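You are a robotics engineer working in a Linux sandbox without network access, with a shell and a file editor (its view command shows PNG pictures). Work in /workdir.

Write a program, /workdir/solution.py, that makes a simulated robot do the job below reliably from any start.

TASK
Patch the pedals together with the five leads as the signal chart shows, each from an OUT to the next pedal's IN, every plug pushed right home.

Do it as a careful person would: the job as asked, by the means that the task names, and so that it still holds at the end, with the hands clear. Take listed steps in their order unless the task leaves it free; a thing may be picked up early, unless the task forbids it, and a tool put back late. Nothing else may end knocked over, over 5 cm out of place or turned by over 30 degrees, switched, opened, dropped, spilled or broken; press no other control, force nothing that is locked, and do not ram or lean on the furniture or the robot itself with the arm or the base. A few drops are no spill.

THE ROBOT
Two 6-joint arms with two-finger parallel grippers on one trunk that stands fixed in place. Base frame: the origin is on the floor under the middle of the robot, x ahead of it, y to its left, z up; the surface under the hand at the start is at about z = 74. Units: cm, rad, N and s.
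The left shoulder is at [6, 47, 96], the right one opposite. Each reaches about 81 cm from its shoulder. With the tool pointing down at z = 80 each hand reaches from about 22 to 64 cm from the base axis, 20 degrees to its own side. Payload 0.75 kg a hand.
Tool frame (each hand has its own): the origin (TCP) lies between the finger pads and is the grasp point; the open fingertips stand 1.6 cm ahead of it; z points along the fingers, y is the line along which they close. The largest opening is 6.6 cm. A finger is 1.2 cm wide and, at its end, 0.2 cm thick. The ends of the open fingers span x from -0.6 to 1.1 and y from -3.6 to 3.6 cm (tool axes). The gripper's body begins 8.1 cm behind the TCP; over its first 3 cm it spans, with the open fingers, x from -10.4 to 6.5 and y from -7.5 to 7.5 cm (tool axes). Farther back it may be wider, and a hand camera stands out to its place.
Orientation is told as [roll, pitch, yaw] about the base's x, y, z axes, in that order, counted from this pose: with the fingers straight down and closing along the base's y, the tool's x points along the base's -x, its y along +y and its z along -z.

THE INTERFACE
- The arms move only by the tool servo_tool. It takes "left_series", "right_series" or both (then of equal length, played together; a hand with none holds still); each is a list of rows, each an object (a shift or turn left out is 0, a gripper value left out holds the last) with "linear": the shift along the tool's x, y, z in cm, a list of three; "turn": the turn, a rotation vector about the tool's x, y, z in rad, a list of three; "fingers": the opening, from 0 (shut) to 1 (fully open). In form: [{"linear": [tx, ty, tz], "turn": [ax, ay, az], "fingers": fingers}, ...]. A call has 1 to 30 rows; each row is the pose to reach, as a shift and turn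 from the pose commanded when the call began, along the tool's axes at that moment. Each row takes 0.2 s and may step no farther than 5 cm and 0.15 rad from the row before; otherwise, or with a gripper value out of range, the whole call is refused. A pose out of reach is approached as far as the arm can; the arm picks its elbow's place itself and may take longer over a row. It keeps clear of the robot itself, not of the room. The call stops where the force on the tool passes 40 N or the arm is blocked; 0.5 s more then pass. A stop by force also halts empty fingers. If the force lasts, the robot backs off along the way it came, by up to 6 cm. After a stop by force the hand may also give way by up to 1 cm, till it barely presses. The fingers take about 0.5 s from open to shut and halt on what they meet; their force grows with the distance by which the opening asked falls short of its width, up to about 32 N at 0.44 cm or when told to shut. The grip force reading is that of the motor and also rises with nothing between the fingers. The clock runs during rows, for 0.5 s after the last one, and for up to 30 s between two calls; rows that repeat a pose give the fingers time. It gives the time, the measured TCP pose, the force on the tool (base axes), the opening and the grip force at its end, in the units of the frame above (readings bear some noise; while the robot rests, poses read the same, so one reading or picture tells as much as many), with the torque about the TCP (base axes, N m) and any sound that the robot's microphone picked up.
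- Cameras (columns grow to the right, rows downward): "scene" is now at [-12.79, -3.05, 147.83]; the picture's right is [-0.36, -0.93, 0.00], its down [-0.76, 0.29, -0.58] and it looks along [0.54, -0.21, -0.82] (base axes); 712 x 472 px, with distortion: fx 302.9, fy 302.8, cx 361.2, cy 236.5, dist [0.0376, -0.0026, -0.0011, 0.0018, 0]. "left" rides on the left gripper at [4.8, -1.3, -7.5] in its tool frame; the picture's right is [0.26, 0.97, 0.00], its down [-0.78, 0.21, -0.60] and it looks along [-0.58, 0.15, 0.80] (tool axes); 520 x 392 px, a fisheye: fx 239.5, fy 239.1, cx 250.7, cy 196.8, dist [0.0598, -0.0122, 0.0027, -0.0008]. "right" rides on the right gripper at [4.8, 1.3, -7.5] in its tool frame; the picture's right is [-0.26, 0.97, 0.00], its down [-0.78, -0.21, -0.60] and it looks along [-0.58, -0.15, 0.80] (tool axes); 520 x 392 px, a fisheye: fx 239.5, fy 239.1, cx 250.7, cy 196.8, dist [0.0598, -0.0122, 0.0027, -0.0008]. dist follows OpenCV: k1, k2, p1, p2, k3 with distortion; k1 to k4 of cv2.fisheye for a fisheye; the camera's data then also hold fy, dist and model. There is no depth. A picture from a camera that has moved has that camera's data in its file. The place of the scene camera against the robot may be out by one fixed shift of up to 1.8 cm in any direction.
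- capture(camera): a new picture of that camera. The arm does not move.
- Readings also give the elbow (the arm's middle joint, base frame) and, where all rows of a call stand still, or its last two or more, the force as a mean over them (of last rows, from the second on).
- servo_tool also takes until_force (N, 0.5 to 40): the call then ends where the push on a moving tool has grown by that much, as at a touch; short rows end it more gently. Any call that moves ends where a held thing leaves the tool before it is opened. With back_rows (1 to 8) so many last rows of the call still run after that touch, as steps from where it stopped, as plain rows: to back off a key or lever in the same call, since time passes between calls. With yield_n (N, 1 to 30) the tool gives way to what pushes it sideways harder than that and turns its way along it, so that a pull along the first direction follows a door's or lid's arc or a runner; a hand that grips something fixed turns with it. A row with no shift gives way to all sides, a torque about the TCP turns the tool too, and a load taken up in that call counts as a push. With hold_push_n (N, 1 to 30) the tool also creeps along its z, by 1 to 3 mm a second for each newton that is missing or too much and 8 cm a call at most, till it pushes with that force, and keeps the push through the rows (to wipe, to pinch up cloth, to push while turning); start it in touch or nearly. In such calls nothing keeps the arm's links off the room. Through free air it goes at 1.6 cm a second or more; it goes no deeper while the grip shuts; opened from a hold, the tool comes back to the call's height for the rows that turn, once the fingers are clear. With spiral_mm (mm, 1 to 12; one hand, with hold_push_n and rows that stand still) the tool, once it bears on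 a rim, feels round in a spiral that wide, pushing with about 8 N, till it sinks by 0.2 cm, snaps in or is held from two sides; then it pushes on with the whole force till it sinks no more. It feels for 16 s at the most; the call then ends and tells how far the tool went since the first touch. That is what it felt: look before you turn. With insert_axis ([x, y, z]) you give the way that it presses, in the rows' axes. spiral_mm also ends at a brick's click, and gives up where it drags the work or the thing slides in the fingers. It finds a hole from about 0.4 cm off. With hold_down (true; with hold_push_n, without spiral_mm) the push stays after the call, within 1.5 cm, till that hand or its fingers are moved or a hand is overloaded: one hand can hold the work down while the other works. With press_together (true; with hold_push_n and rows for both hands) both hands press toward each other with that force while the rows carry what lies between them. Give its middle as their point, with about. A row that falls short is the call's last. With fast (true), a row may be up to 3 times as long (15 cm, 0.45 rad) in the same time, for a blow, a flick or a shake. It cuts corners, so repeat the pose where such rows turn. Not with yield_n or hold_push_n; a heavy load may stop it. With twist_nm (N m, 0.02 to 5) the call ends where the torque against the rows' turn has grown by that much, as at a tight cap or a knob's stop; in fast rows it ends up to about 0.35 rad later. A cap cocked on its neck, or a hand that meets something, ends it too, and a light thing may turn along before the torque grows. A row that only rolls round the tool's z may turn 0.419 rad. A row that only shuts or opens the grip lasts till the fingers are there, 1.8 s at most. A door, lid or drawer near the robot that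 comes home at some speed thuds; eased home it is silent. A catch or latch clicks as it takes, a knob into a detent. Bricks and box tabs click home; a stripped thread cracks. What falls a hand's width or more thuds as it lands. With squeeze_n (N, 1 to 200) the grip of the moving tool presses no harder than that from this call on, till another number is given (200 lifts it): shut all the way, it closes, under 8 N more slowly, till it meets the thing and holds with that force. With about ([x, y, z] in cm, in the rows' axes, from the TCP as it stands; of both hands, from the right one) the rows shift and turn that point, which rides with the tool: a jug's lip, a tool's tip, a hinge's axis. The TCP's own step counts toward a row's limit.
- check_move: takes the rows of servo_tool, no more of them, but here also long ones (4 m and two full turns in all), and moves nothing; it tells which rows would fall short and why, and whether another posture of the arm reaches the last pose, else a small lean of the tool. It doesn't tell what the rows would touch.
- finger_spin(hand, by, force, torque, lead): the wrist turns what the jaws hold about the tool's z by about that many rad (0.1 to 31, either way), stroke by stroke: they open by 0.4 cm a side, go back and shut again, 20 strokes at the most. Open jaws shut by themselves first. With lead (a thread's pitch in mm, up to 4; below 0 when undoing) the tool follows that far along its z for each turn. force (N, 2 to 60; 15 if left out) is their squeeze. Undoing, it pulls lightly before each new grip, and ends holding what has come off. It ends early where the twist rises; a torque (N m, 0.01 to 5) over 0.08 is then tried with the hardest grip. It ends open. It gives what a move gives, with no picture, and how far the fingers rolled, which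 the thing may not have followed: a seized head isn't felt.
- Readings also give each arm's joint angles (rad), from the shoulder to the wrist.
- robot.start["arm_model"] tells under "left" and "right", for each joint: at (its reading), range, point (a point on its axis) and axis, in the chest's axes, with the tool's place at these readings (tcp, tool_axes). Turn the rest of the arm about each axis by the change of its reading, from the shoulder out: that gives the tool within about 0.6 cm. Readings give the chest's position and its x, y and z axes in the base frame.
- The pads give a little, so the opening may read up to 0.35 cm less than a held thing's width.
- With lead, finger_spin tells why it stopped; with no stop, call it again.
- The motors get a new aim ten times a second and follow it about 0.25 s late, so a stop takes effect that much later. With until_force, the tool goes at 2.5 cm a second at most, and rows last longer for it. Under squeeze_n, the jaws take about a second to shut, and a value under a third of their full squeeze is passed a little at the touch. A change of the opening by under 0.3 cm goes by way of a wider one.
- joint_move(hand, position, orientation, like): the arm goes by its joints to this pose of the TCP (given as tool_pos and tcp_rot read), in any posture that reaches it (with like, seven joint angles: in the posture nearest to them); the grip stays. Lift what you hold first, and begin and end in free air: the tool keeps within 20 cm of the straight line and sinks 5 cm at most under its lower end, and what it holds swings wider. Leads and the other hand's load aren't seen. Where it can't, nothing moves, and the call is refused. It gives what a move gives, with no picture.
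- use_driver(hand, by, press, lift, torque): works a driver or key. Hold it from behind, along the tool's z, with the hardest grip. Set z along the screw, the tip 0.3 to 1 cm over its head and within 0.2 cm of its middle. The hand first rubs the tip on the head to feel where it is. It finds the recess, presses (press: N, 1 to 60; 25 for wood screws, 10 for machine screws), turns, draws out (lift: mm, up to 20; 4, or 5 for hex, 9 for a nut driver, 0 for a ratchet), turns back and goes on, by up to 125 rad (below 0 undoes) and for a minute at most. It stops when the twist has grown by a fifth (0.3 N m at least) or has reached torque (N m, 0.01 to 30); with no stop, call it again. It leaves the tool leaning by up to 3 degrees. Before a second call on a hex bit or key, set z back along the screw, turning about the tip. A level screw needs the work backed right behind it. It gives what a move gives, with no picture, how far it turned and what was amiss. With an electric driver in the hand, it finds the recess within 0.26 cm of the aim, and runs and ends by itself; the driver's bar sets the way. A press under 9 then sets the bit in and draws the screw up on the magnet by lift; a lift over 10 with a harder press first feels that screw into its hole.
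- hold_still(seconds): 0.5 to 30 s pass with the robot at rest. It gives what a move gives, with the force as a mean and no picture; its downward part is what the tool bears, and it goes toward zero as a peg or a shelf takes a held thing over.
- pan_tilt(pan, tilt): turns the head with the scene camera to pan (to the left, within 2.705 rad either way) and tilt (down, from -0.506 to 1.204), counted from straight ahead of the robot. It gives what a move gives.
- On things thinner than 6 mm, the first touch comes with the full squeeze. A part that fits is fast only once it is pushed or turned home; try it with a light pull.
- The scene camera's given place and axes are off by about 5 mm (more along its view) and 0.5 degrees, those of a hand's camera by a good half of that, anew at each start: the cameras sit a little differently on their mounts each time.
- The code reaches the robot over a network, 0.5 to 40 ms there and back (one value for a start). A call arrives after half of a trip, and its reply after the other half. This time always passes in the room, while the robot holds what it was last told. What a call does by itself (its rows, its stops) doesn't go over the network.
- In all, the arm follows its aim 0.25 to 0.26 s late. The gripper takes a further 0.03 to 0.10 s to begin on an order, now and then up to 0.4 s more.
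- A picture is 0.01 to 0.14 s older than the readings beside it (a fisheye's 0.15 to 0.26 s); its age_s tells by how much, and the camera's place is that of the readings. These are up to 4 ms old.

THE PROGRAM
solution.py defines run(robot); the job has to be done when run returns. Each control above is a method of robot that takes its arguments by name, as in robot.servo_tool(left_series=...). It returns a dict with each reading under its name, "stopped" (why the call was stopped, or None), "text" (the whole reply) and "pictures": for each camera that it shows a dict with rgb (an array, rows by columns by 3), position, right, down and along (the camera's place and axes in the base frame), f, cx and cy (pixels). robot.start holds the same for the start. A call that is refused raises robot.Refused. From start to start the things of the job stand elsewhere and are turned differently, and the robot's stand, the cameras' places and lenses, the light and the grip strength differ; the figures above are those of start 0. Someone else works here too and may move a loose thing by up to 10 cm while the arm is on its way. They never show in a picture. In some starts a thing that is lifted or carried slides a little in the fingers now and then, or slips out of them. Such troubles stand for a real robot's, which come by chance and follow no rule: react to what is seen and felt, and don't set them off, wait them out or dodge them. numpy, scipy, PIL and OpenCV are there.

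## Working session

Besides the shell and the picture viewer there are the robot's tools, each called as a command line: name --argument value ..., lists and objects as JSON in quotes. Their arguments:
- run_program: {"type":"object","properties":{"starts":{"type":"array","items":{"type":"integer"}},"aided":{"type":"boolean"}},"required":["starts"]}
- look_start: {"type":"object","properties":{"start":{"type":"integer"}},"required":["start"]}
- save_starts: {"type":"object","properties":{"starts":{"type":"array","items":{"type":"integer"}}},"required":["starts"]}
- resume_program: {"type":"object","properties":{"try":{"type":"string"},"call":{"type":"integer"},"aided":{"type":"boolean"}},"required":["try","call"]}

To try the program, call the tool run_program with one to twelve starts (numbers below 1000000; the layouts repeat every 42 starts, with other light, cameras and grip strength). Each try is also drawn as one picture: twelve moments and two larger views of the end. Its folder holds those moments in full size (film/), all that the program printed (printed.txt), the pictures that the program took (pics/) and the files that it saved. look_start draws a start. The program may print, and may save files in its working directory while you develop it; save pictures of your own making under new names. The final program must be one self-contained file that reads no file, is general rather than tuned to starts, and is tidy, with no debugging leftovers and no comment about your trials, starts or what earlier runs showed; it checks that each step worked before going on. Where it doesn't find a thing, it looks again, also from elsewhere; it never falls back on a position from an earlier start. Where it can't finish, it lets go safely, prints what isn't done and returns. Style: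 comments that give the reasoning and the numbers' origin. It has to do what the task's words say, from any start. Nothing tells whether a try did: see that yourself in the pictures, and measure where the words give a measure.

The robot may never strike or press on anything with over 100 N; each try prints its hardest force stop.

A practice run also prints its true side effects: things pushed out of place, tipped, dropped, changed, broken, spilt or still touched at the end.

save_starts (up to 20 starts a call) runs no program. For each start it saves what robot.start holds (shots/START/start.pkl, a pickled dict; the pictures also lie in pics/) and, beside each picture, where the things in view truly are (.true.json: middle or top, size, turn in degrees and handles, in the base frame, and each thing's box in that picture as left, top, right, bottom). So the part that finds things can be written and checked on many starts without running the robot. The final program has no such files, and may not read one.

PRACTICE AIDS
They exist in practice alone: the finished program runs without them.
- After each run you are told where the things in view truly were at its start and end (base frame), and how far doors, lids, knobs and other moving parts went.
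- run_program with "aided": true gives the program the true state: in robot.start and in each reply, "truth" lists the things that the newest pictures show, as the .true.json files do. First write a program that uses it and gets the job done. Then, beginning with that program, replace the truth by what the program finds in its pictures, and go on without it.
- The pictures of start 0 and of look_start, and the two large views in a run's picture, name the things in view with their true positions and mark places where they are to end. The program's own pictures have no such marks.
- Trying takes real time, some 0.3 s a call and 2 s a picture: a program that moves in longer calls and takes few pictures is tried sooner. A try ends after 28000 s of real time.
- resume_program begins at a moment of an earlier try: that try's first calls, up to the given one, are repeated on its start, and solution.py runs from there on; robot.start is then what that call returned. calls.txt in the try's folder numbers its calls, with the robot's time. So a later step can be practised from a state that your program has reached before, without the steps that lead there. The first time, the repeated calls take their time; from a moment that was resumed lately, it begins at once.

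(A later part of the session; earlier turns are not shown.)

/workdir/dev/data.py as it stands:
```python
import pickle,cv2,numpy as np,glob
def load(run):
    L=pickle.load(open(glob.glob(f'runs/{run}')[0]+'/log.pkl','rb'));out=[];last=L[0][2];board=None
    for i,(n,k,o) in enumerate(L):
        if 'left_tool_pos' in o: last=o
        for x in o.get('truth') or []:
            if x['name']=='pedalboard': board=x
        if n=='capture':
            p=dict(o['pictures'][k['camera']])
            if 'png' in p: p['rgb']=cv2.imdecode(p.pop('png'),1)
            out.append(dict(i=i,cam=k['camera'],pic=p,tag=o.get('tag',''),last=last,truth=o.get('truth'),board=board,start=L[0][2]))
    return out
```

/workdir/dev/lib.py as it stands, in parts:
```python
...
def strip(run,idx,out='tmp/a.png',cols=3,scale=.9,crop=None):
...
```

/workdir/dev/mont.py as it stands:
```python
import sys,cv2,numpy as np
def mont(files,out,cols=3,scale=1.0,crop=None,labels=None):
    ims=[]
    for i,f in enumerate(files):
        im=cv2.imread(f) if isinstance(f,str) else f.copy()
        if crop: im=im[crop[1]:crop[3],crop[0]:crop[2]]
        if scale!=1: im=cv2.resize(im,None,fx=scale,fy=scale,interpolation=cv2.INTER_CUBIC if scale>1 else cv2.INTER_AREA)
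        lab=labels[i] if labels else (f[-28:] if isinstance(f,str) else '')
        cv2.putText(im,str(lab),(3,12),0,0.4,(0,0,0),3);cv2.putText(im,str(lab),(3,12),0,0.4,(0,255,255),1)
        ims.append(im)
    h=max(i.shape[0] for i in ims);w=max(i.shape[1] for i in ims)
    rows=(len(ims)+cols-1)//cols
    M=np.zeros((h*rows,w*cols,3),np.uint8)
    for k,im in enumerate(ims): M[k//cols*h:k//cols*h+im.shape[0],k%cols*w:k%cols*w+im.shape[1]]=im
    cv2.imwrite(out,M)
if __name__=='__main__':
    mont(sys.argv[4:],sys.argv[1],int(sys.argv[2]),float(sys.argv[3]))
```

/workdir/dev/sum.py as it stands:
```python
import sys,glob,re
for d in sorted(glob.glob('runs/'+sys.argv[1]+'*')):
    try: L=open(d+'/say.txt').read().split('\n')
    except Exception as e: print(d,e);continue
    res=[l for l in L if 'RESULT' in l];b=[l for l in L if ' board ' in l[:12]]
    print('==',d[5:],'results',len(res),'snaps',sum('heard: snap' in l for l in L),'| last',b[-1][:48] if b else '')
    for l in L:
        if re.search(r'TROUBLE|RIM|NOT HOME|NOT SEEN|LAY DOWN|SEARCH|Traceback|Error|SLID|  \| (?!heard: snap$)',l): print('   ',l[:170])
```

run_program --starts '[43,44,88,90,49,95,96,59,62,67,73,75]' --aided true

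```text
start 43: the program ran to its end; ended at 1248 s after 413 calls; force stops 0; side effects: none; picture: runs/020_start43/film.png
truly, at the start (base frame, cm): red patch lead middle [20.5, 34.1, 74.3]; red plug middle [31.3, 39.6, 74.6], turned -75.0 degrees; red plug middle [32.6, 34.6, 74.6], turned -75.0 degrees; yellow patch lead middle [25.0, 24.5, 74.3]; yellow plug middle [37.0, 24.1, 74.6], turned -104.0 degrees; yellow plug middle [35.8, 19.1, 74.6], turned -104.0 degrees; blue patch lead middle [22.2, 3.2, 74.5]; blue plug middle [31.7, 10.6, 74.6], turned -64.0 degrees; blue plug middle [33.9, 5.9, 74.6], turned -64.0 degrees; white patch lead middle [19.9, 0.4, 74.4]; white plug middle [31.9, 0.9, 74.6], turned -98.0 degrees; white plug middle [31.1, -4.3, 74.6], turned -101.0 degrees; green patch lead middle [24.8, -20.2, 74.3]; green plug middle [33.6, -11.9, 74.6], turned -59.0 degrees; green plug middle [36.3, -16.4, 74.6], turned -59.0 degrees; pedalboard middle [49.6, 11.5, 78.5], turned -92.0 degrees
truly, at the end (base frame, cm): red patch lead middle [20.5, 34.1, 74.3]; red plug middle [31.3, 39.6, 74.6], turned -75.0 degrees; red plug middle [32.6, 34.6, 74.6], turned -75.0 degrees; yellow patch lead middle [25.0, 24.5, 74.3]; yellow plug middle [37.0, 24.1, 74.6], turned -104.0 degrees; yellow plug middle [35.8, 19.1, 74.6], turned -104.0 degrees; blue patch lead middle [25.8, 0.6, 74.3]; blue plug middle [32.3, 10.9, 74.6], turned -51.0 degrees; blue plug middle [38.7, 3.6, 74.6], turned -61.0 degrees; white patch lead middle [27.6, 7.0, 76.1]; white plug middle [42.8, 5.4, 78.6], turned -93.0 degrees; white plug middle [32.0, 1.9, 74.7], turned -87.0 degrees; green patch lead middle [24.8, -20.2, 74.3]; green plug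 middle [33.6, -11.9, 74.6], turned -59.0 degrees; green plug middle [36.3, -16.4, 74.6], turned -59.0 degrees; valve holder middle [36.5, -75.4, 75.3], turned -90.0 degrees
Not done: the white plug is not where it seemed to be. Jacks without their plug: TUNER OUT, CHORUS IN, CHORUS OUT, FUZZ IN, FUZZ OUT, DRIVE IN, ECHO IN, ECHO OUT, REVERB IN.

start 44: the program ran to its end; ended at 813 s after 511 calls; force stops 0; side effects: none; picture: runs/020_start44/film.png
truly, at the start (base frame, cm): red patch lead middle [23.4, 32.1, 74.3]; red plug middle [35.3, 29.9, 74.6], turned -113.0 degrees; red plug middle [33.2, 25.1, 74.6], turned -113.0 degrees; yellow patch lead middle [24.4, 12.2, 74.3]; yellow plug middle [34.5, 18.8, 74.6], turned -69.0 degrees; yellow plug middle [36.4, 13.9, 74.6], turned -69.0 degrees; blue patch lead middle [28.1, 1.3, 74.4]; blue plug middle [38.9, 7.0, 74.6], turned -74.0 degrees; blue plug middle [40.1, 2.0, 74.6], turned -74.0 degrees; white patch lead middle [33.2, -3.5, 74.5]; white plug middle [44.1, -8.3, 74.6], turned -125.0 degrees; white plug middle [42.1, -11.5, 74.6], turned -120.0 degrees; green patch lead middle [32.6, -27.3, 74.3]; green plug middle [44.6, -26.0, 74.6], turned -96.0 degrees; green plug middle [44.0, -31.2, 74.6], turned -96.0 degrees; pedalboard middle [57.2, 0.3, 78.5], turned -91.0 degrees
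truly, at the end (base frame, cm): red patch lead middle [39.9, 14.3, 77.3]; red plug middle [51.1, 21.6, 78.6], turned -91.0 degrees; red plug middle [50.9, 6.8, 78.6], turned -91.0 degrees; yellow patch lead middle [39.6, 9.8, 77.1]; yellow plug middle [51.0, 16.0, 78.6], turned -91.0 degrees; yellow plug middle [50.8, 3.2, 78.6], turned -91.0 degrees; blue patch lead middle [39.9, 5.3, 76.5]; blue plug middle [51.0, 12.4, 78.6], turned -91.0 degrees; blue plug middle [50.7, -2.4, 78.6], turned -91.0 degrees; white patch lead middle [39.6, -13.2, 76.7]; white plug middle [50.6, -6.0, 78.6], turned -91.0 degrees; white plug middle [50.4, -20.8, 78.6], turned -91.0 degrees; green patch lead middle [39.1, -17.8, 77.2]; green plug middle [50.5, -11.6, 78.6], turned -91.0 degrees; green plug middle [50.3, -24.4, 78.6], turned -91.0 degrees
All five leads are patched, and every plug was seen right home.
0 troubles

start 88: the program ran to its end; ended at 1788 s after 968 calls; force stops 0; side effects: none; picture: runs/020_start88/film.png
truly, at the start (base frame, cm): red patch lead middle [25.2, 16.1, 74.3]; red plug middle [36.4, 20.6, 74.6], turned -80.0 degrees; red plug middle [37.3, 15.5, 74.6], turned -80.0 degrees; yellow patch lead middle [21.7, 7.9, 74.3]; yellow plug middle [33.2, 11.6, 74.6], turned -85.0 degrees; yellow plug middle [33.6, 6.4, 74.6], turned -85.0 degrees; blue patch lead middle [23.4, -9.4, 74.4]; blue plug middle [33.1, -3.6, 74.6], turned -78.0 degrees; blue plug middle [36.0, -8.1, 74.6], turned -73.0 degrees; white patch lead middle [22.1, -12.7, 74.5]; white plug middle [33.5, -16.2, 74.7], turned -120.0 degrees; white plug middle [31.4, -20.3, 74.6], turned -118.0 degrees; green patch lead middle [33.5, -41.9, 74.3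]; green plug middle [42.8, -34.3, 74.6], turned -63.0 degrees; green plug middle [45.2, -38.9, 74.6], turned -63.0 degrees; pedalboard middle [50.9, -1.3, 78.5], turned -91.0 degrees
truly, at the end (base frame, cm): red patch lead middle [33.3, 3.0, 76.0]; red plug middle [44.5, 5.1, 78.6], turned -90.0 degrees; red plug middle [36.5, 13.5, 74.7], turned -6.0 degrees; yellow patch lead middle [33.4, 8.1, 76.7]; yellow plug middle [44.6, 14.3, 78.6], turned -90.0 degrees; yellow plug middle [44.5, 1.6, 78.6], turned -91.0 degrees; blue patch lead middle [33.5, 3.7, 76.9]; blue plug middle [44.6, 10.7, 78.6], turned -90.0 degrees; blue plug middle [44.4, -4.0, 78.6], turned -91.0 degrees; white patch lead middle [33.4, -14.9, 76.7]; white plug middle [44.4, -7.7, 78.6], turned -90.0 degrees; white plug middle [44.2, -22.4, 78.6], turned -91.0 degrees; green patch lead middle [33.0, -19.5, 77.1]; green plug middle [44.3, -13.3, 78.6], turned -90.0 degrees; green plug middle [44.2, -26.0, 78.6], turned -91.0 degrees; scrap tray middle [31.5, 75.3, 75.5], turned -90.0 degrees
Not done: the red plug is not where it seemed to be. Jacks without their plug: TUNER OUT.

start 90: the program ran to its end; ended at 813 s after 499 calls; force stops 2, the hardest at 40 N; side effects: none; picture: runs/020_start90/film.png
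truly, at the start (base frame, cm): red patch lead middle [23.9, 45.0, 74.3]; red plug middle [35.6, 42.0, 74.6], turned -117.0 degrees; red plug middle [33.2, 37.3, 74.6], turned -117.0 degrees; yellow patch lead middle [23.6, 28.7, 74.3]; yellow plug middle [35.6, 27.7, 74.6], turned -107.0 degrees; yellow plug middle [34.1, 22.7, 74.6], turned -107.0 degrees; blue patch lead middle [30.4, 13.1, 74.3]; blue plug middle [42.1, 16.3, 74.6], turned -87.0 degrees; blue plug middle [42.4, 11.1, 74.6], turned -87.0 degrees; white patch lead middle [27.3, -2.3, 74.5]; white plug middle [36.8, 5.1, 74.6], turned -64.0 degrees; white plug middle [39.1, 0.4, 74.6], turned -64.0 degrees; green patch lead middle [22.8, -5.2, 74.4]; green plug middle [34.3, -8.5, 74.6], turned -118.0 degrees; green plug middle [31.9, -13.3, 74.6], turned -118.0 degrees; pedalboard middle [54.3, 11.7, 78.5], turned -91.0 degrees
truly, at the end (base frame, cm): red patch lead middle [37.3, 25.4, 76.9]; red plug middle [48.4, 32.9, 78.6], turned -91.0 degrees; red plug middle [48.3, 18.1, 78.6], turned -90.0 degrees; yellow patch lead middle [37.1, 20.9, 76.9]; yellow plug middle [48.3, 27.3, 78.6], turned -90.0 degrees; yellow plug middle [48.3, 14.5, 78.6], turned -91.0 degrees; blue patch lead middle [37.2, 16.4, 76.8]; blue plug middle [48.3, 23.7, 78.6], turned -90.0 degrees; blue plug middle [48.2, 8.9, 78.6], turned -91.0 degrees; white patch lead middle [37.4, -2.3, 76.2]; white plug middle [48.2, 5.3, 78.6], turned -90.0 degrees; white plug middle [48.1, -9.5, 78.6], turned -91.0 degrees; green patch lead middle [38.2, -6.5, 76.9]; green plug middle [48.0, -13.1, 78.6], turned -91.0 degrees; green plug middle [48.1, -0.3, 78.6], turned -90.0 degrees; valve holder middle [41.5, -70.4, 75.3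], turned -90.0 degrees
All five leads are patched, and every plug was seen right home.
0 troubles

start 49: the program ran to its end; ended at 798 s after 509 calls; force stops 0; side effects: none; picture: runs/020_start49/film.png
truly, at the start (base frame, cm): red patch lead middle [22.8, 26.5, 74.3]; red plug middle [32.0, 34.3, 74.6], turned -62.0 degrees; red plug middle [34.4, 29.7, 74.6], turned -62.0 degrees; yellow patch lead middle [21.9, 18.5, 74.3]; yellow plug middle [33.0, 23.1, 74.6], turned -80.0 degrees; yellow plug middle [33.9, 18.0, 74.6], turned -80.0 degrees; blue patch lead middle [23.8, 4.2, 74.4]; blue plug middle [33.1, 12.0, 74.6], turned -62.0 degrees; blue plug middle [35.5, 7.3, 74.6], turned -63.0 degrees; white patch lead middle [19.6, 3.5, 74.6]; white plug middle [31.4, 0.1, 74.7], turned -115.0 degrees; white plug middle [28.4, -4.3, 74.7], turned -118.0 degrees; green patch lead middle [19.6, -18.0, 74.3]; green plug middle [31.5, -15.8, 74.6], turned -91.0 degrees; green plug middle [31.3, -21.0, 74.6], turned -91.0 degrees; pedalboard middle [48.7, 9.4, 78.5], turned -91.0 degrees
truly, at the end (base frame, cm): red patch lead middle [31.3, 23.4, 77.2]; red plug middle [42.5, 30.7, 78.6], turned -90.0 degrees; red plug middle [42.3, 15.9, 78.6], turned -91.0 degrees; yellow patch lead middle [31.1, 19.0, 77.0]; yellow plug middle [42.5, 25.1, 78.6], turned -91.0 degrees; yellow plug middle [42.3, 12.3, 78.6], turned -91.0 degrees; blue patch lead middle [31.3, 14.4, 76.7]; blue plug middle [42.4, 21.5, 78.6], turned -91.0 degrees; blue plug middle [42.2, 6.7, 78.6], turned -91.0 degrees; white patch lead middle [31.1, -4.1, 76.6]; white plug middle [42.1, 3.1, 78.6], turned -91.0 degrees; white plug middle [41.9, -11.6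, 78.6], turned -91.0 degrees; green patch lead middle [30.6, -8.6, 77.1]; green plug middle [42.0, -2.5, 78.6], turned -91.0 degrees; green plug middle [41.8, -15.2, 78.6], turned -91.0 degrees; valve holder middle [36.5, -75.4, 75.3], turned -90.0 degrees
All five leads are patched, and every plug was seen right home.
0 troubles

start 95: the program ran to its end; ended at 948 s after 565 calls; force stops 1, the hardest at 40 N; side effects: none; picture: runs/020_start95/film.png
truly, at the start (base frame, cm): red patch lead middle [19.0, 45.3, 74.3]; red plug middle [30.7, 42.3, 74.6], turned -117.0 degrees; red plug middle [28.4, 37.6, 74.6], turned -117.0 degrees; yellow patch lead middle [18.5, 25.8, 74.3]; yellow plug middle [30.3, 28.0, 74.6], turned -92.0 degrees; yellow plug middle [30.2, 22.8, 74.6], turned -92.0 degrees; blue patch lead middle [23.4, 10.3, 74.3]; blue plug middle [34.5, 15.0, 74.6], turned -80.0 degrees; blue plug middle [35.6, 10.0, 74.6], turned -78.0 degrees; white patch lead middle [21.0, 7.9, 74.5]; white plug middle [32.4, 3.6, 74.6], turned -124.0 degrees; white plug middle [29.1, -1.0, 74.6], turned -122.0 degrees; green patch lead middle [22.7, -7.7, 74.3]; green plug middle [34.0, -12.0, 74.6], turned -123.0 degrees; green plug middle [31.1, -16.4, 74.6], turned -123.0 degrees; pedalboard middle [51.3, 17.8, 78.5], turned -93.0 degrees
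truly, at the end (base frame, cm): red patch lead middle [35.8, 32.9, 77.1]; red plug middle [47.5, 39.5, 78.6], turned -94.0 degrees; red plug middle [46.2, 24.7, 78.6], turned -95.0 degrees; yellow patch lead middle [35.5, 28.5, 76.5]; yellow plug middle [47.1, 33.9, 78.6], turned -94.0 degrees; yellow plug middle [46.0, 21.2, 78.6], turned -95.0 degrees; blue patch lead middle [35.2, 23.8, 76.7]; blue plug middle [46.7, 30.3, 78.6], turned -94.0 degrees; blue plug middle [45.6, 15.6, 78.6], turned -95.0 degrees; white patch lead middle [33.8, 5.6, 76.6]; white plug middle [45.2, 12.0, 78.6], turned -94.0 degrees; white plug middle [44.1, -2.8, 78.6], turned -95.0 degrees; green patch lead middle [33.0, 0.9, 77.2]; green plug middle [44.8, 6.4, 78.6], turned -94.0 degrees; green plug middle [43.8, -6.4, 78.6], turned -95.0 degrees; valve holder middle [36.5, -70.4, 75.3], turned -90.0 degrees
All five leads are patched, and every plug was seen right home.
2 troubles

start 96: the program ran to its end; ended at 1210 s after 699 calls; force stops 0; side effects: none; picture: runs/020_start96/film.png
truly, at the start (base frame, cm): red patch lead middle [23.5, 17.8, 74.3]; red plug middle [33.1, 25.2, 74.6], turned -65.0 degrees; red plug middle [35.3, 20.4, 74.6], turned -65.0 degrees; yellow patch lead middle [20.5, 5.4, 74.5]; yellow plug middle [31.0, 11.6, 74.6], turned -69.0 degrees; yellow plug middle [32.2, 7.4, 74.7], turned -69.0 degrees; blue patch lead middle [23.3, 1.8, 74.3]; blue plug middle [35.6, 1.9, 74.6], turned -101.0 degrees; blue plug middle [34.1, -3.0, 74.6], turned -99.0 degrees; white patch lead middle [24.9, -12.4, 74.3]; white plug middle [36.9, -11.3, 74.6], turned -97.0 degrees; white plug middle [36.3, -16.4, 74.6], turned -97.0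 degrees; green patch lead middle [22.1, -35.6, 74.3]; green plug middle [33.3, -31.1, 74.6], turned -80.0 degrees; green plug middle [34.2, -36.3, 74.6], turned -80.0 degrees; pedalboard middle [49.6, -2.7, 78.5], turned -90.0 degrees
truly, at the end (base frame, cm): red patch lead middle [20.7, 22.9, 74.3]; red plug middle [32.9, 22.7, 74.6], turned -99.0 degrees; red plug middle [31.8, 20.2, 74.6], turned -92.0 degrees; yellow patch lead middle [34.4, 11.7, 76.5]; yellow plug middle [45.6, 18.8, 78.6], turned -93.0 degrees; yellow plug middle [44.8, 4.1, 78.6], turned -93.0 degrees; blue patch lead middle [33.7, 2.9, 76.9]; blue plug middle [45.1, 9.6, 78.6], turned -93.0 degrees; blue plug middle [44.4, -5.1, 78.6], turned -93.0 degrees; white patch lead middle [32.8, -15.7, 77.0]; white plug middle [44.2, -8.7, 78.6], turned -92.0 degrees; white plug middle [43.5, -23.5, 78.6], turned -93.0 degrees; green patch lead middle [32.3, -20.2, 77.2]; green plug middle [43.9, -14.3, 78.6], turned -93.0 degrees; green plug middle [43.3, -27.1, 78.6], turned -93.0 degrees; scrap tray middle [31.5, 75.3, 75.5], turned -90.0 degrees
Not done: the red plug has slid in the fingers. Jacks without their plug: CHORUS OUT, FUZZ IN.

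start 59: the program ran to its end; ended at 832 s after 511 calls; force stops 0; side effects: none; picture: runs/020_start59/film.png
truly, at the start (base frame, cm): red patch lead middle [25.5, 36.8, 74.3]; red plug middle [37.0, 33.2, 74.6], turned -120.0 degrees; red plug middle [34.4, 28.7, 74.6], turned -120.0 degrees; yellow patch lead middle [20.2, 5.8, 74.3]; yellow plug middle [30.8, 11.5, 74.6], turned -74.0 degrees; yellow plug middle [32.3, 6.5, 74.6], turned -74.0 degrees; blue patch lead middle [20.6, -2.7, 74.3]; blue plug middle [32.6, -1.2, 74.6], turned -95.0 degrees; blue plug middle [32.1, -6.4, 74.6], turned -95.0 degrees; white patch lead middle [24.1, -7.7, 74.5]; white plug middle [35.4, -12.0, 74.6], turned -123.0 degrees; white plug middle [32.5, -16.4, 74.6], turned -123.0 degrees; green patch lead middle [25.0, -32.6, 74.3]; green plug middle [36.8, -29.8, 74.6], turned -89.0 degrees; green plug middle [36.9, -35.0, 74.6], turned -89.0 degrees; pedalboard middle [50.1, -1.0, 78.5], turned -86.0 degrees
truly, at the end (base frame, cm): red patch lead middle [31.8, 11.5, 76.8]; red plug middle [42.3, 19.7, 78.6], turned -86.0 degrees; red plug middle [43.3, 5.0, 78.6], turned -87.0 degrees; yellow patch lead middle [31.9, 7.0, 76.8]; yellow plug middle [42.7, 14.1, 78.6], turned -86.0 degrees; yellow plug middle [43.5, 1.4, 78.6], turned -87.0 degrees; blue patch lead middle [32.3, 2.7, 77.2]; blue plug middle [42.9, 10.5, 78.6], turned -86.0 degrees; blue plug middle [43.9, -4.2, 78.6], turned -87.0 degrees; white patch lead middle [33.8, -15.9, 76.4]; white plug middle [44.1, -7.8, 78.6], turned -86.0 degrees; white plug middle [45.0, -22.6, 78.6], turned -87.0 degrees; green patch lead middle [33.6, -20.4, 77.1]; green plug middle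 [44.4, -13.4, 78.6], turned -86.0 degrees; green plug middle [45.2, -26.1, 78.6], turned -87.0 degrees; scrap tray middle [31.5, 80.3, 75.5], turned -90.0 degrees
All five leads are patched, and every plug was seen right home.
0 troubles

start 62: the program ran to its end; ended at 919 s after 551 calls; force stops 6, the hardest at 40 N; side effects: none; picture: runs/020_start62/film.png
truly, at the start (base frame, cm): red patch lead middle [30.4, 30.6, 74.3]; red plug middle [39.9, 38.1, 74.6], turned -64.0 degrees; red plug middle [42.2, 33.4, 74.6], turned -64.0 degrees; yellow patch lead middle [32.7, 21.3, 74.3]; yellow plug middle [44.4, 24.2, 74.6], turned -89.0 degrees; yellow plug middle [44.5, 19.0, 74.6], turned -88.0 degrees; blue patch lead middle [28.3, -0.4, 74.5]; blue plug middle [40.2, 2.7, 74.6], turned -87.0 degrees; blue plug middle [40.1, -2.0, 74.6], turned -85.0 degrees; white patch lead middle [34.2, -3.5, 74.7]; white plug middle [44.1, -8.3, 74.7], turned 72.0 degrees; white plug middle [42.6, -11.8, 74.7], turned 38.0 degrees; green patch lead middle [22.1, -20.7, 74.3]; green plug middle [33.8, -17.7, 74.6], turned -88.0 degrees; green plug middle [34.0, -22.9, 74.6], turned -88.0 degrees; pedalboard middle [57.0, 2.0, 78.5], turned -92.0 degrees
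truly, at the end (base frame, cm): red patch lead middle [40.2, 16.4, 77.1]; red plug middle [51.6, 23.5, 78.6], turned -92.0 degrees; red plug middle [51.0, 8.7, 78.6], turned -92.0 degrees; yellow patch lead middle [39.9, 12.0, 77.1]; yellow plug middle [51.4, 17.9, 78.6], turned -92.0 degrees; yellow plug middle [50.9, 5.1, 78.6], turned -93.0 degrees; blue patch lead middle [40.1, 7.4, 76.5]; blue plug middle [51.3, 14.3, 78.6], turned -92.0 degrees; blue plug middle [50.7, -0.5, 78.6], turned -93.0 degrees; white patch lead middle [40.6, -11.2, 77.2]; white plug middle [50.5, -4.1, 78.6], turned 88.0 degrees; white plug middle [50.0, -18.9, 78.6], turned 94.0 degrees; green patch lead middle [38.8, -15.5, 77.4]; green plug middle [50.3, -9.7, 78.6], turned -92.0 degrees; green plug middle [49.8, -22.5, 78.6], turned -92.0 degrees
All five leads are patched, and every plug was seen right home.
3 troubles

start 67: the program ran to its end; ended at 1091 s after 461 calls; force stops 1, the hardest at 40 N; side effects: none; picture: runs/020_start67/film.png
truly, at the start (base frame, cm): red patch lead middle [21.2, 9.9, 74.4]; red plug middle [32.9, 13.5, 74.6], turned -86.0 degrees; red plug middle [33.1, 8.1, 74.7], turned -85.0 degrees; yellow patch lead middle [30.4, 7.2, 74.3]; yellow plug middle [42.1, 10.1, 74.6], turned -89.0 degrees; yellow plug middle [42.2, 4.9, 74.6], turned -89.0 degrees; blue patch lead middle [28.4, -10.8, 74.5]; blue plug middle [37.9, -3.2, 74.6], turned -62.0 degrees; blue plug middle [40.1, -7.7, 74.7], turned -63.0 degrees; white patch lead middle [28.7, -14.4, 74.5]; white plug middle [41.4, -15.3, 74.6], turned -105.0 degrees; white plug middle [38.6, -20.4, 74.6], turned -104.0 degrees; green patch lead middle [21.2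, -34.1, 74.3]; green plug middle [32.3, -29.4, 74.6], turned -79.0 degrees; green plug middle [33.3, -34.5, 74.6], turned -79.0 degrees; pedalboard middle [54.7, -1.9, 78.5], turned -88.0 degrees
truly, at the end (base frame, cm): red patch lead middle [36.9, 11.1, 76.7]; red plug middle [47.6, 19.0, 78.6], turned -87.0 degrees; red plug middle [48.2, 4.3, 78.6], turned -88.0 degrees; yellow patch lead middle [30.4, 7.2, 74.3]; yellow plug middle [42.1, 10.1, 74.6], turned -89.0 degrees; yellow plug middle [42.2, 4.9, 74.6], turned -89.0 degrees; blue patch lead middle [27.9, -11.2, 75.9]; blue plug middle [36.6, -3.4, 74.6], turned -52.0 degrees; blue plug middle [39.2, -7.5, 74.7], turned 18.0 degrees; white patch lead middle [33.9, -21.0, 75.6]; white plug middle [35.2, -7.4, 74.6], turned -44.0 degrees; white plug middle [49.3, -23.3, 78.6], turned -88.0 degrees; green patch lead middle [21.2, -34.1, 74.3]; green plug middle [32.3, -29.4, 74.6], turned -79.0 degrees; green plug middle [33.3, -34.5, 74.6], turned -79.0 degrees; scrap tray middle [36.5, 75.3, 75.5], turned -90.0 degrees
Not done: the white plug is not where it seemed to be. Jacks without their plug: CHORUS OUT, FUZZ IN, FUZZ OUT, DRIVE IN, DRIVE OUT, ECHO OUT, REVERB IN.

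start 73: the program ran to its end; ended at 815 s after 477 calls; force stops 0; side effects: none; picture: runs/020_start73/film.png
truly, at the start (base frame, cm): red patch lead middle [35.8, 49.8, 74.3]; red plug middle [47.8, 47.9, 74.6], turned -111.0 degrees; red plug middle [45.9, 43.1, 74.6], turned -111.0 degrees; yellow patch lead middle [32.6, 16.8, 74.3]; yellow plug middle [40.5, 25.9, 74.6], turned -53.0 degrees; yellow plug middle [43.6, 21.8, 74.6], turned -53.0 degrees; blue patch lead middle [31.7, 9.8, 74.7]; blue plug middle [43.3, 13.6, 74.6], turned -90.0 degrees; blue plug middle [43.3, 8.4, 74.6], turned -89.0 degrees; white patch lead middle [25.0, 1.4, 74.3]; white plug middle [34.8, 8.4, 74.6], turned -67.0 degrees; white plug middle [36.9, 3.6, 74.6], turned -67.0 degrees; green patch lead middle [29.2, -9.8, 74.3]; green plug middle [40.5, -14.0, 74.6], turned -123.0 degrees; green plug middle [37.7, -18.4, 74.6], turned -122.0 degrees; pedalboard middle [56.2, 11.1, 78.5], turned -91.0 degrees
truly, at the end (base frame, cm): red patch lead middle [38.8, 25.1, 77.0]; red plug middle [50.0, 32.4, 78.6], turned -91.0 degrees; red plug middle [49.8, 17.6, 78.6], turned -91.0 degrees; yellow patch lead middle [38.8, 20.9, 76.6]; yellow plug middle [49.9, 26.8, 78.6], turned -91.0 degrees; yellow plug middle [49.7, 14.0, 78.6], turned -90.0 degrees; blue patch lead middle [38.6, -2.9, 76.5]; blue plug middle [49.6, 4.8, 78.6], turned -90.0 degrees; blue plug middle [49.4, -10.0, 78.6], turned -91.0 degrees; white patch lead middle [35.4, 19.8, 75.7]; white plug middle [49.8, 23.2, 78.6], turned -90.0 degrees; white plug middle [36.7, 4.7, 74.7], turned -161.0 degrees; green patch lead middle [38.2, -6.9, 77.1]; green plug middle [49.5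, -0.8, 78.6], turned -90.0 degrees; green plug middle [49.4, -13.6, 78.6], turned -91.0 degrees; valve holder middle [41.5, -70.4, 75.3], turned -90.0 degrees
Not done: the left arm did not get to where it was sent. Jacks without their plug: DRIVE IN.

start 75: the program ran to its end; ended at 831 s after 509 calls; force stops 2, the hardest at 40 N; side effects: none; picture: runs/020_start75/film.png
truly, at the start (base frame, cm): red patch lead middle [22.3, 14.3, 74.5]; red plug middle [31.7, 21.9, 74.6], turned -64.0 degrees; red plug middle [34.1, 17.1, 74.6], turned -63.0 degrees; yellow patch lead middle [19.3, 11.4, 74.4]; yellow plug middle [31.3, 9.7, 74.6], turned -110.0 degrees; yellow plug middle [29.4, 4.8, 74.6], turned -109.0 degrees; blue patch lead middle [24.9, -4.0, 74.3]; blue plug middle [36.3, 0.0, 74.6], turned -83.0 degrees; blue plug middle [37.0, -5.2, 74.6], turned -83.0 degrees; white patch lead middle [24.8, -11.6, 74.3]; white plug middle [36.8, -10.0, 74.6], turned -94.0 degrees; white plug middle [36.4, -15.1, 74.6], turned -94.0 degrees; green patch lead middle [24.4, -36.6, 74.3]; green plug middle [33.3, -28.4, 74.6], turned -60.0 degrees; green plug middle [35.9, -32.9, 74.6], turned -60.0 degrees; pedalboard middle [49.0, -4.7, 78.5], turned -90.0 degrees
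truly, at the end (base frame, cm): red patch lead middle [31.6, 9.0, 76.4]; red plug middle [42.4, 16.4, 78.6], turned -89.0 degrees; red plug middle [42.5, 1.6, 78.6], turned -90.0 degrees; yellow patch lead middle [31.3, 4.5, 76.9]; yellow plug middle [42.5, 10.8, 78.6], turned -89.0 degrees; yellow plug middle [42.6, -2.0, 78.6], turned -90.0 degrees; blue patch lead middle [31.5, -0.3, 76.8]; blue plug middle [42.5, 7.2, 78.6], turned -89.0 degrees; blue plug middle [42.6, -7.6, 78.6], turned -90.0 degrees; white patch lead middle [31.7, -18.8, 77.1]; white plug middle [42.7, -11.2, 78.6], turned -89.0 degrees; white plug middle [42.8, -26.0, 78.6], turned -90.0 degrees; green patch lead middle [31.5, -23.3, 77.2]; green plug middle [42.7, -16.8, 78.6], turned -89.0 degrees; green plug middle [42.9, -29.6, 78.6], turned -90.0 degrees; scrap tray middle [31.5, 75.3, 75.5], turned -90.0 degrees
All five leads are patched, and every plug was seen right home.
0 troubles
```

```bash
cd /workdir && python3 dev/sum.py 020 | cut -c1-150 | grep -v SEARCH | head -230
```

```text
== 020_start43 results 1 snaps 1 | last 371 board 0.95 [ 0.   -0.02  0.    0.  ] [(49.6,
    88 TROUBLE the white plug is not where it seemed to be
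    108 TROUBLE the white plug is not where it seemed to be
    127 TROUBLE the white plug is not where it seemed to be
    166 TROUBLE no loose white plug is to be seen
    174 TROUBLE the white plug is not where it seemed to be
    194 TROUBLE the white plug is not where it seemed to be
    235 TROUBLE the white plug is not where it seemed to be
    274 TROUBLE no loose white plug is to be seen
    293 TROUBLE the white plug is not where it seemed to be
    301 TROUBLE the white plug is not where it seemed to be
    340 TROUBLE no loose white plug is to be seen
    349 TROUBLE the white plug is not where it seemed to be
    369 TROUBLE the white plug is not where it seemed to be
    410 TROUBLE the white plug is not where it seemed to be
== 020_start44 results 10 snaps 10 | last 489 board 0.95 [ 0.05  0.01  0.   -0.  ] [(57.2,
== 020_start49 results 10 snaps 10 | last 487 board 0.95 [ 0.02 -0.01  0.   -0.  ] [(48.7,
== 020_start59 results 10 snaps 10 | last 489 board 0.94 [ 0.02  0.01  0.   -0.  ] [(50.2,
== 020_start62 results 10 snaps 10 | last 529 board 0.93 [ 0.3   0.06  0.   -0.01] [(57.3,
    74      | stopped in row 3 (left hand): the force on the tool passed its limit at 40 N (the readings are from after the stop); the commanded pose 
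    77      | stopped in row 3 (left hand): the force on the tool passed its limit at 40 N (the readings are from after the stop); the commanded pose 
    118      | stopped in row 4 (left hand): the force on the tool passed its limit at 40 N (the readings are from after the stop); the commanded pose
    119      | stopped in row 4 (left hand): the force on the tool passed its limit at 40 N (the readings are from after the stop); the commanded pose
    120      | heard: snap | stopped in row 4 (left hand): the force on the tool passed its limit at 40 N (the readings are from after the stop); the 
    183 TROUBLE the white plug is not where it seemed to be
    202 LAY DOWN white [ 42.23 -18.19  74.65  -0.88]
    205 TROUBLE the jacks are no longer where they were
    224 LAY DOWN white [ 42.23 -18.05  74.65  -0.87]
    227 TROUBLE the jacks are no longer where they were
    439      | stopped in row 4 (left hand): the force on the tool passed its limit at 40 N (the readings are from after the stop); the commanded pose
== 020_start67 results 3 snaps 3 | last 442 board 0.93 [ 0.28 -0.02  0.    0.01] [(55.0,
    165 RIM
    177 RIM
    199      | stopped in row 4 (right hand): the force on the tool passed its limit at 40 N (the readings are from after the stop); the commanded pos
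    208 TROUBLE the white plug is not where it seemed to be
    226 TROUBLE the white plug is not where it seemed to be
    261 TROUBLE no loose white plug is to be seen
    266 TROUBLE the white plug is not where it seemed to be
    284 TROUBLE the white plug is not where it seemed to be
    319 TROUBLE no loose white plug is to be seen
    324 TROUBLE the white plug is not where it seemed to be
    342 TROUBLE the white plug is not where it seemed to be
    377 TROUBLE no loose white plug is to be seen
    382 TROUBLE the white plug is not where it seemed to be
    400 TROUBLE the white plug is not where it seemed to be
    435 TROUBLE no loose white plug is to be seen
    440 TROUBLE the white plug is not where it seemed to be
    458 TROUBLE the white plug is not where it seemed to be
== 020_start73 results 9 snaps 9 | last 453 board 0.95 [ 0.01 -0.    0.   -0.  ] [(56.2,
    114 RIM
    451 TROUBLE the white plug is not where it seemed to be
    461 TROUBLE the left arm did not get to where it was sent
    463 TROUBLE the left arm did not get to where it was sent
    464 TROUBLE the left arm did not get to where it was sent
    465 TROUBLE the left arm did not get to where it was sent
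    466 TROUBLE the left arm did not get to where it was sent
    467 TROUBLE the left arm did not get to where it was sent
    468 TROUBLE the left arm did not get to where it was sent
    469 TROUBLE the left arm did not get to where it was sent
    470 TROUBLE the left arm did not get to where it was sent
    471 TROUBLE the left arm did not get to where it was sent
    472 TROUBLE the left arm did not get to where it was sent
    473 TROUBLE the left arm did not get to where it was sent
    474 TROUBLE the left arm did not get to where it was sent
== 020_start75 results 10 snaps 10 | last 487 board 0.95 [ 0.08 -0.01  0.    0.  ] [(49.1,
    128      | stopped in row 4 (left hand): the force on the tool passed its limit at 40 N (the readings are from after the stop); the commanded pose
    480      | heard: snap | stopped in row 4 (right hand): the force on the tool passed its limit at 40 N (the readings are from after the stop); the
== 020_start88 results 9 snaps 9 | last 929 board 0.95 [ 0.03 -0.01  0.    0.  ] [(51.0,
    472 TROUBLE no loose red plug is to be seen
    497 TROUBLE the red plug is not where it seemed to be
    537 TROUBLE no loose red plug is to be seen
    576 TROUBLE no loose red plug is to be seen
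    615 TROUBLE no loose red plug is to be seen
    654 TROUBLE no loose red plug is to be seen
    693 TROUBLE no loose red plug is to be seen
    732 TROUBLE no loose red plug is to be seen
    771 TROUBLE no loose red plug is to be seen
    810 TROUBLE no loose red plug is to be seen
    849 TROUBLE no loose red plug is to be seen
    888 TROUBLE no loose red plug is to be seen
    927 TROUBLE no loose red plug is to be seen
    964 TROUBLE the red plug is not where it seemed to be
== 020_start90 results 10 snaps 10 | last 477 board 0.93 [ 0.38 -0.11  0.    0.02] [(54.7,
    299      | stopped in row 3 (right hand): the force on the tool passed its limit at 40 N (the readings are from after the stop); the commanded pos
    302      | stopped in row 4 (right hand): the force on the tool passed its limit at 40 N (the readings are from after the stop); the commanded pos
== 020_start95 results 10 snaps 10 | last 543 board 0.94 [ 0.97  0.22  0.   -0.03] [(52.3,
    153 RIM
    163 RIM
    203 LAY DOWN white [35.23 -1.07 74.65 -0.92]
    206 TROUBLE the jacks are no longer where they were
    224 LAY DOWN white [35.22 -1.18 74.65 -0.93]
    227 TROUBLE the jacks are no longer where they were
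    490      | stopped in row 4 (left hand): the force on the tool passed its limit at 40 N (the readings are from after the stop); the commanded pose
== 020_start96 results 8 snaps 8 | last 677 board 0.92 [ 1.27  0.29  0.   -0.05] [(51.0,
    296 NOT HOME yellow 1 1.425
    420 LAY DOWN red [30.36 19.08 74.65 -0.05]
    423 TROUBLE the red plug has slid in the fingers
    441 LAY DOWN red [30.4  19.05 74.65 -0.05]
    444 TROUBLE the red plug has slid in the fingers
    462 LAY DOWN red [30.4  19.14 74.65 -0.05]
    465 TROUBLE the red plug has slid in the fingers
    483 LAY DOWN red [32.41 19.18 74.65 -0.05]
    486 TROUBLE the red plug has slid in the fingers
    504 LAY DOWN red [30.4  19.15 74.65 -0.05]
    507 TROUBLE the red plug has slid in the fingers
    525 LAY DOWN red [30.39 18.95 74.65 -0.05]
    528 TROUBLE the red plug has slid in the fingers
    546 LAY DOWN red [30.41 19.22 74.65 -0.05]
    549 TROUBLE the red plug has slid in the fingers
    567 LAY DOWN red [30.4  19.15 74.65 -0.05]
    570 TROUBLE the red plug has slid in the fingers
    588 LAY DOWN red [32.41 19.26 74.65 -0.05]
    591 TROUBLE the red plug has slid in the fingers
    609 LAY DOWN red [30.41 19.18 74.65 -0.05]
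    612 TROUBLE the red plug has slid in the fingers
    630 LAY DOWN red [30.41 19.22 74.65 -0.05]
    633 TROUBLE the red plug has slid in the fingers
    651 LAY DOWN red [32.41 19.17 74.65 -0.05]
    654 TROUBLE the red plug has slid in the fingers
    672 LAY DOWN red [30.4  19.05 74.65 -0.05]
    675 TROUBLE the red plug has slid in the fingers
    693 LAY DOWN red [32.41 19.24 74.65 -0.05]
    696 TROUBLE the red plug has slid in the fingers
```

```bash
cd /workdir && cat dev/show.sh; sh dev/show.sh 020_start43 28 130 190 | grep -v " to \[" | head -90; python3 - <<'E'
exec(open('dev/lib.py').read())
strip('020_start43',range(30,130),cols=4,scale=.75)
E
```

```text
# run first last [width]
awk -v a=$2 -v b=$3 '$1>=a && $1<=b' runs/$1/say.txt | grep -v " seen " | sed 's/the force on the tool passed its limit.*/FORCE/' | cut -c1-${4:-200}
28 board 0.95 [0. 0. 0. 0.] [(49.6, 11.5, 78.5, -2.0, 0)]
30 CROSS ('blue', 'white') [('white', array([25.9,  1.3])), ('white', array([17.7, -2.4]))]
31 plan 3.3 white 1 7 HOIST snag [0, 0, 0, 0, 0]
31 choose [(0.1, 'left', array([18.,  0., -0.]))]
33   hover [32.37  0.35 74.65 -0.14] 0.7
37   low [32.47  0.4  74.65 -0.15] 0.68 grip -1.5 2.5 0.0
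45   touch 0.18 usual 0.40
47   held 1.16 [ 0.12  0.01  0.   -0.02  0.  ] 0.6 nod 0.17 [(31.9, 0.8, 74.7, -9.0, 89), (31.1, -4.3, 74.6, -11.0, 90)]
55   in hand [-0.1  -0.06  0.   -0.04  0.  ] 0.47
55   rings [10, 11] [] moved [-0.15  0.14  0.    0.  ]
57   in hand [-0.03 -0.04  0.   -0.05  0.04] 0.52
57   rings [7, 10, 11] [] moved [ 0.31 -0.04  0.   -0.01]
60   aim 0 0 [-0.47 -0.11  0.07] TRUE d -0.78 l -0.02 v 0.10 yaw -1 tilt 90
61   push 0 depth -0.07 off [-0.05  0.05] rot [-0.4  0.1 -0. ] [-11.  15.   2.] TRUE d -0.38 l -0.01 v 0.16 yaw -1 tilt 89
62   push 0 depth 0.31 off [0.01 0.01] rot [-0.4  0.1 -0. ] [-11.  15.   3.] TRUE d 0.01 l 0.10 v 0.16 yaw -1 tilt 89
63   push 0 depth 0.67 off [ 0.01 -0.01] rot [-0.3  0.1 -0. ] [-11.  15.   2.] TRUE d 0.31 l 0.11 v 0.06 yaw -1 tilt 89
64   push 0 depth 1.21 off [-0.03  0.02] rot [-0.2  0.3  0.1] [-13.  16.   2.] TRUE d 0.91 l 0.04 v 0.16 yaw -1 tilt 89
65   push 0 depth 1.40 off [-0.05  0.02] rot [-0.   0.6  0.2] [-16.  19.   4.] TRUE d 1.11 l 0.04 v 0.16 yaw -1 tilt 89
66   push 0 depth 1.66 off [-0.05  0.03] rot [-0.   0.5  0.2] [-15.  16.   5.] TRUE d 1.31 l 0.05 v 0.16 yaw -1 tilt 89
67   push 0 depth 1.87 off [-0.02  0.01] rot [-0.   0.5  0. ] [-15.  18.   3.] TRUE d 1.51 l 0.06 v 0.16 yaw -1 tilt 89
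68   push 0 depth 1.98 off [-0.06  0.01] rot [-0.   0.7  0.3] [-18.  20.   5.] TRUE d 1.61 l 0.06 v 0.16 yaw -1 tilt 89
69   push 2 depth 2.02 off [-0.07  0.01] rot [-0.   0.7  0.4] [-14.  11.   5.] TRUE d 1.72 l -0.04 v 0.16 yaw -1 tilt 89
70   push 4 depth 2.16 off [-0.12  0.  ] rot [-0.3  0.6  0.9] [-10.   2.   7.] TRUE d 1.82 l 0.03 v 0.16 yaw 0 tilt 89
71   push 6 depth 2.20 off [-0.1  -0.01] rot [-0.2  0.6  0.6] [-22.  17.   5.] TRUE d 1.92 l 0.03 v 0.16 yaw 0 tilt 89
72   push 8 depth 2.27 off [-0.1   0.02] rot [-0.3  0.6  0.5] [-20.  13.   5.] TRUE d 1.92 l 0.03 v 0.16 yaw 0 tilt 89
73   push 10 depth 2.61 off [-0.07 -0.03] rot [-0.2  0.2 -0. ] [-20.  12.   3.] TRUE d 2.32 l -0.02 v 0.06 yaw -1 tilt 89
74   push 10 depth 2.95 off [-0.07 -0.05] rot [-0.4  0.2  0.1] [-23.  18.   1.] TRUE d 2.62 l -0.01 v 0.00 yaw -1 tilt 90
75      | heard: snap
75   push 10 depth 3.28 off [-0.09 -0.05] rot [-0.4  0.1  0.1] [-28.  21.   2.] TRUE d 2.92 l 0.01 v 0.00 yaw -1 tilt 90
76   push 10 depth 3.27 off [-0.09 -0.04] rot [-0.4  0.2  0.1] [-26.  19.   2.] TRUE d 2.92 l 0.01 v 0.00 yaw -1 tilt 90
80   rings [6, 8, 9] [7] moved [-0.13 -0.03  0.   -0.  ]
80   seat 7 [ 0.15 -0.04  0.   -0.01  0.  ] 0.77 TRUE d 2.92 l 0.01 v 0.00 yaw -1 tilt 90
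80 RESULT white 7
82 board 0.95 [ 0.   -0.02  0.    0.  ] [(49.6, 11.5, 78.5, -2.0, 0)]
84 SEARCH 7.0 -14.0 ['green', 'blue', 'white']
85 choose [(5.1, 'left', array([ 18.,   0., -30.]))]
87   hover [29.04  1.2  74.65 -3.08] 0.55
88 TROUBLE the white plug is not where it seemed to be
91 board 0.95 [ 0.   -0.02  0.    0.  ] [(49.6, 11.5, 78.5, -2.0, 0)]
93 SEARCH 7.0 -14.0 ['green', 'blue']
95 SEARCH 17.0 -14.0 ['green', 'blue']
98 SEARCH 7.0 0.0 ['yellow', 'blue']
101 SEARCH 7.0 -28.0 ['green']
104 SEARCH 17.0 0.0 ['yellow', 'blue', 'white']
105 choose [(0.0, 'right', array([18.,  0.,  0.]))]
107   hover [32.3   1.27 74.65  0.06] 0.57
108 TROUBLE the white plug is not where it seemed to be
110 board 0.95 [ 0.   -0.02  0.    0.  ] [(49.6, 11.5, 78.5, -2.0, 0)]
112 SEARCH 7.0 -14.0 ['green', 'blue']
114 SEARCH 17.0 -14.0 ['green', 'blue']
117 SEARCH 7.0 0.0 ['yellow', 'blue']
120 SEARCH 7.0 -28.0 ['green']
123 SEARCH 17.0 0.0 ['yellow', 'blue', 'white']
124 choose [(6.7, 'left', array([ 11.,   0., -30.]))]
126   hover [37.48 23.45 74.65 -0.25] 0.36
127 TROUBLE the white plug is not where it seemed to be
129 board 0.95 [ 0.   -0.02  0.    0.  ] [(49.6, 11.5, 78.5, -2.0, 0)]
```

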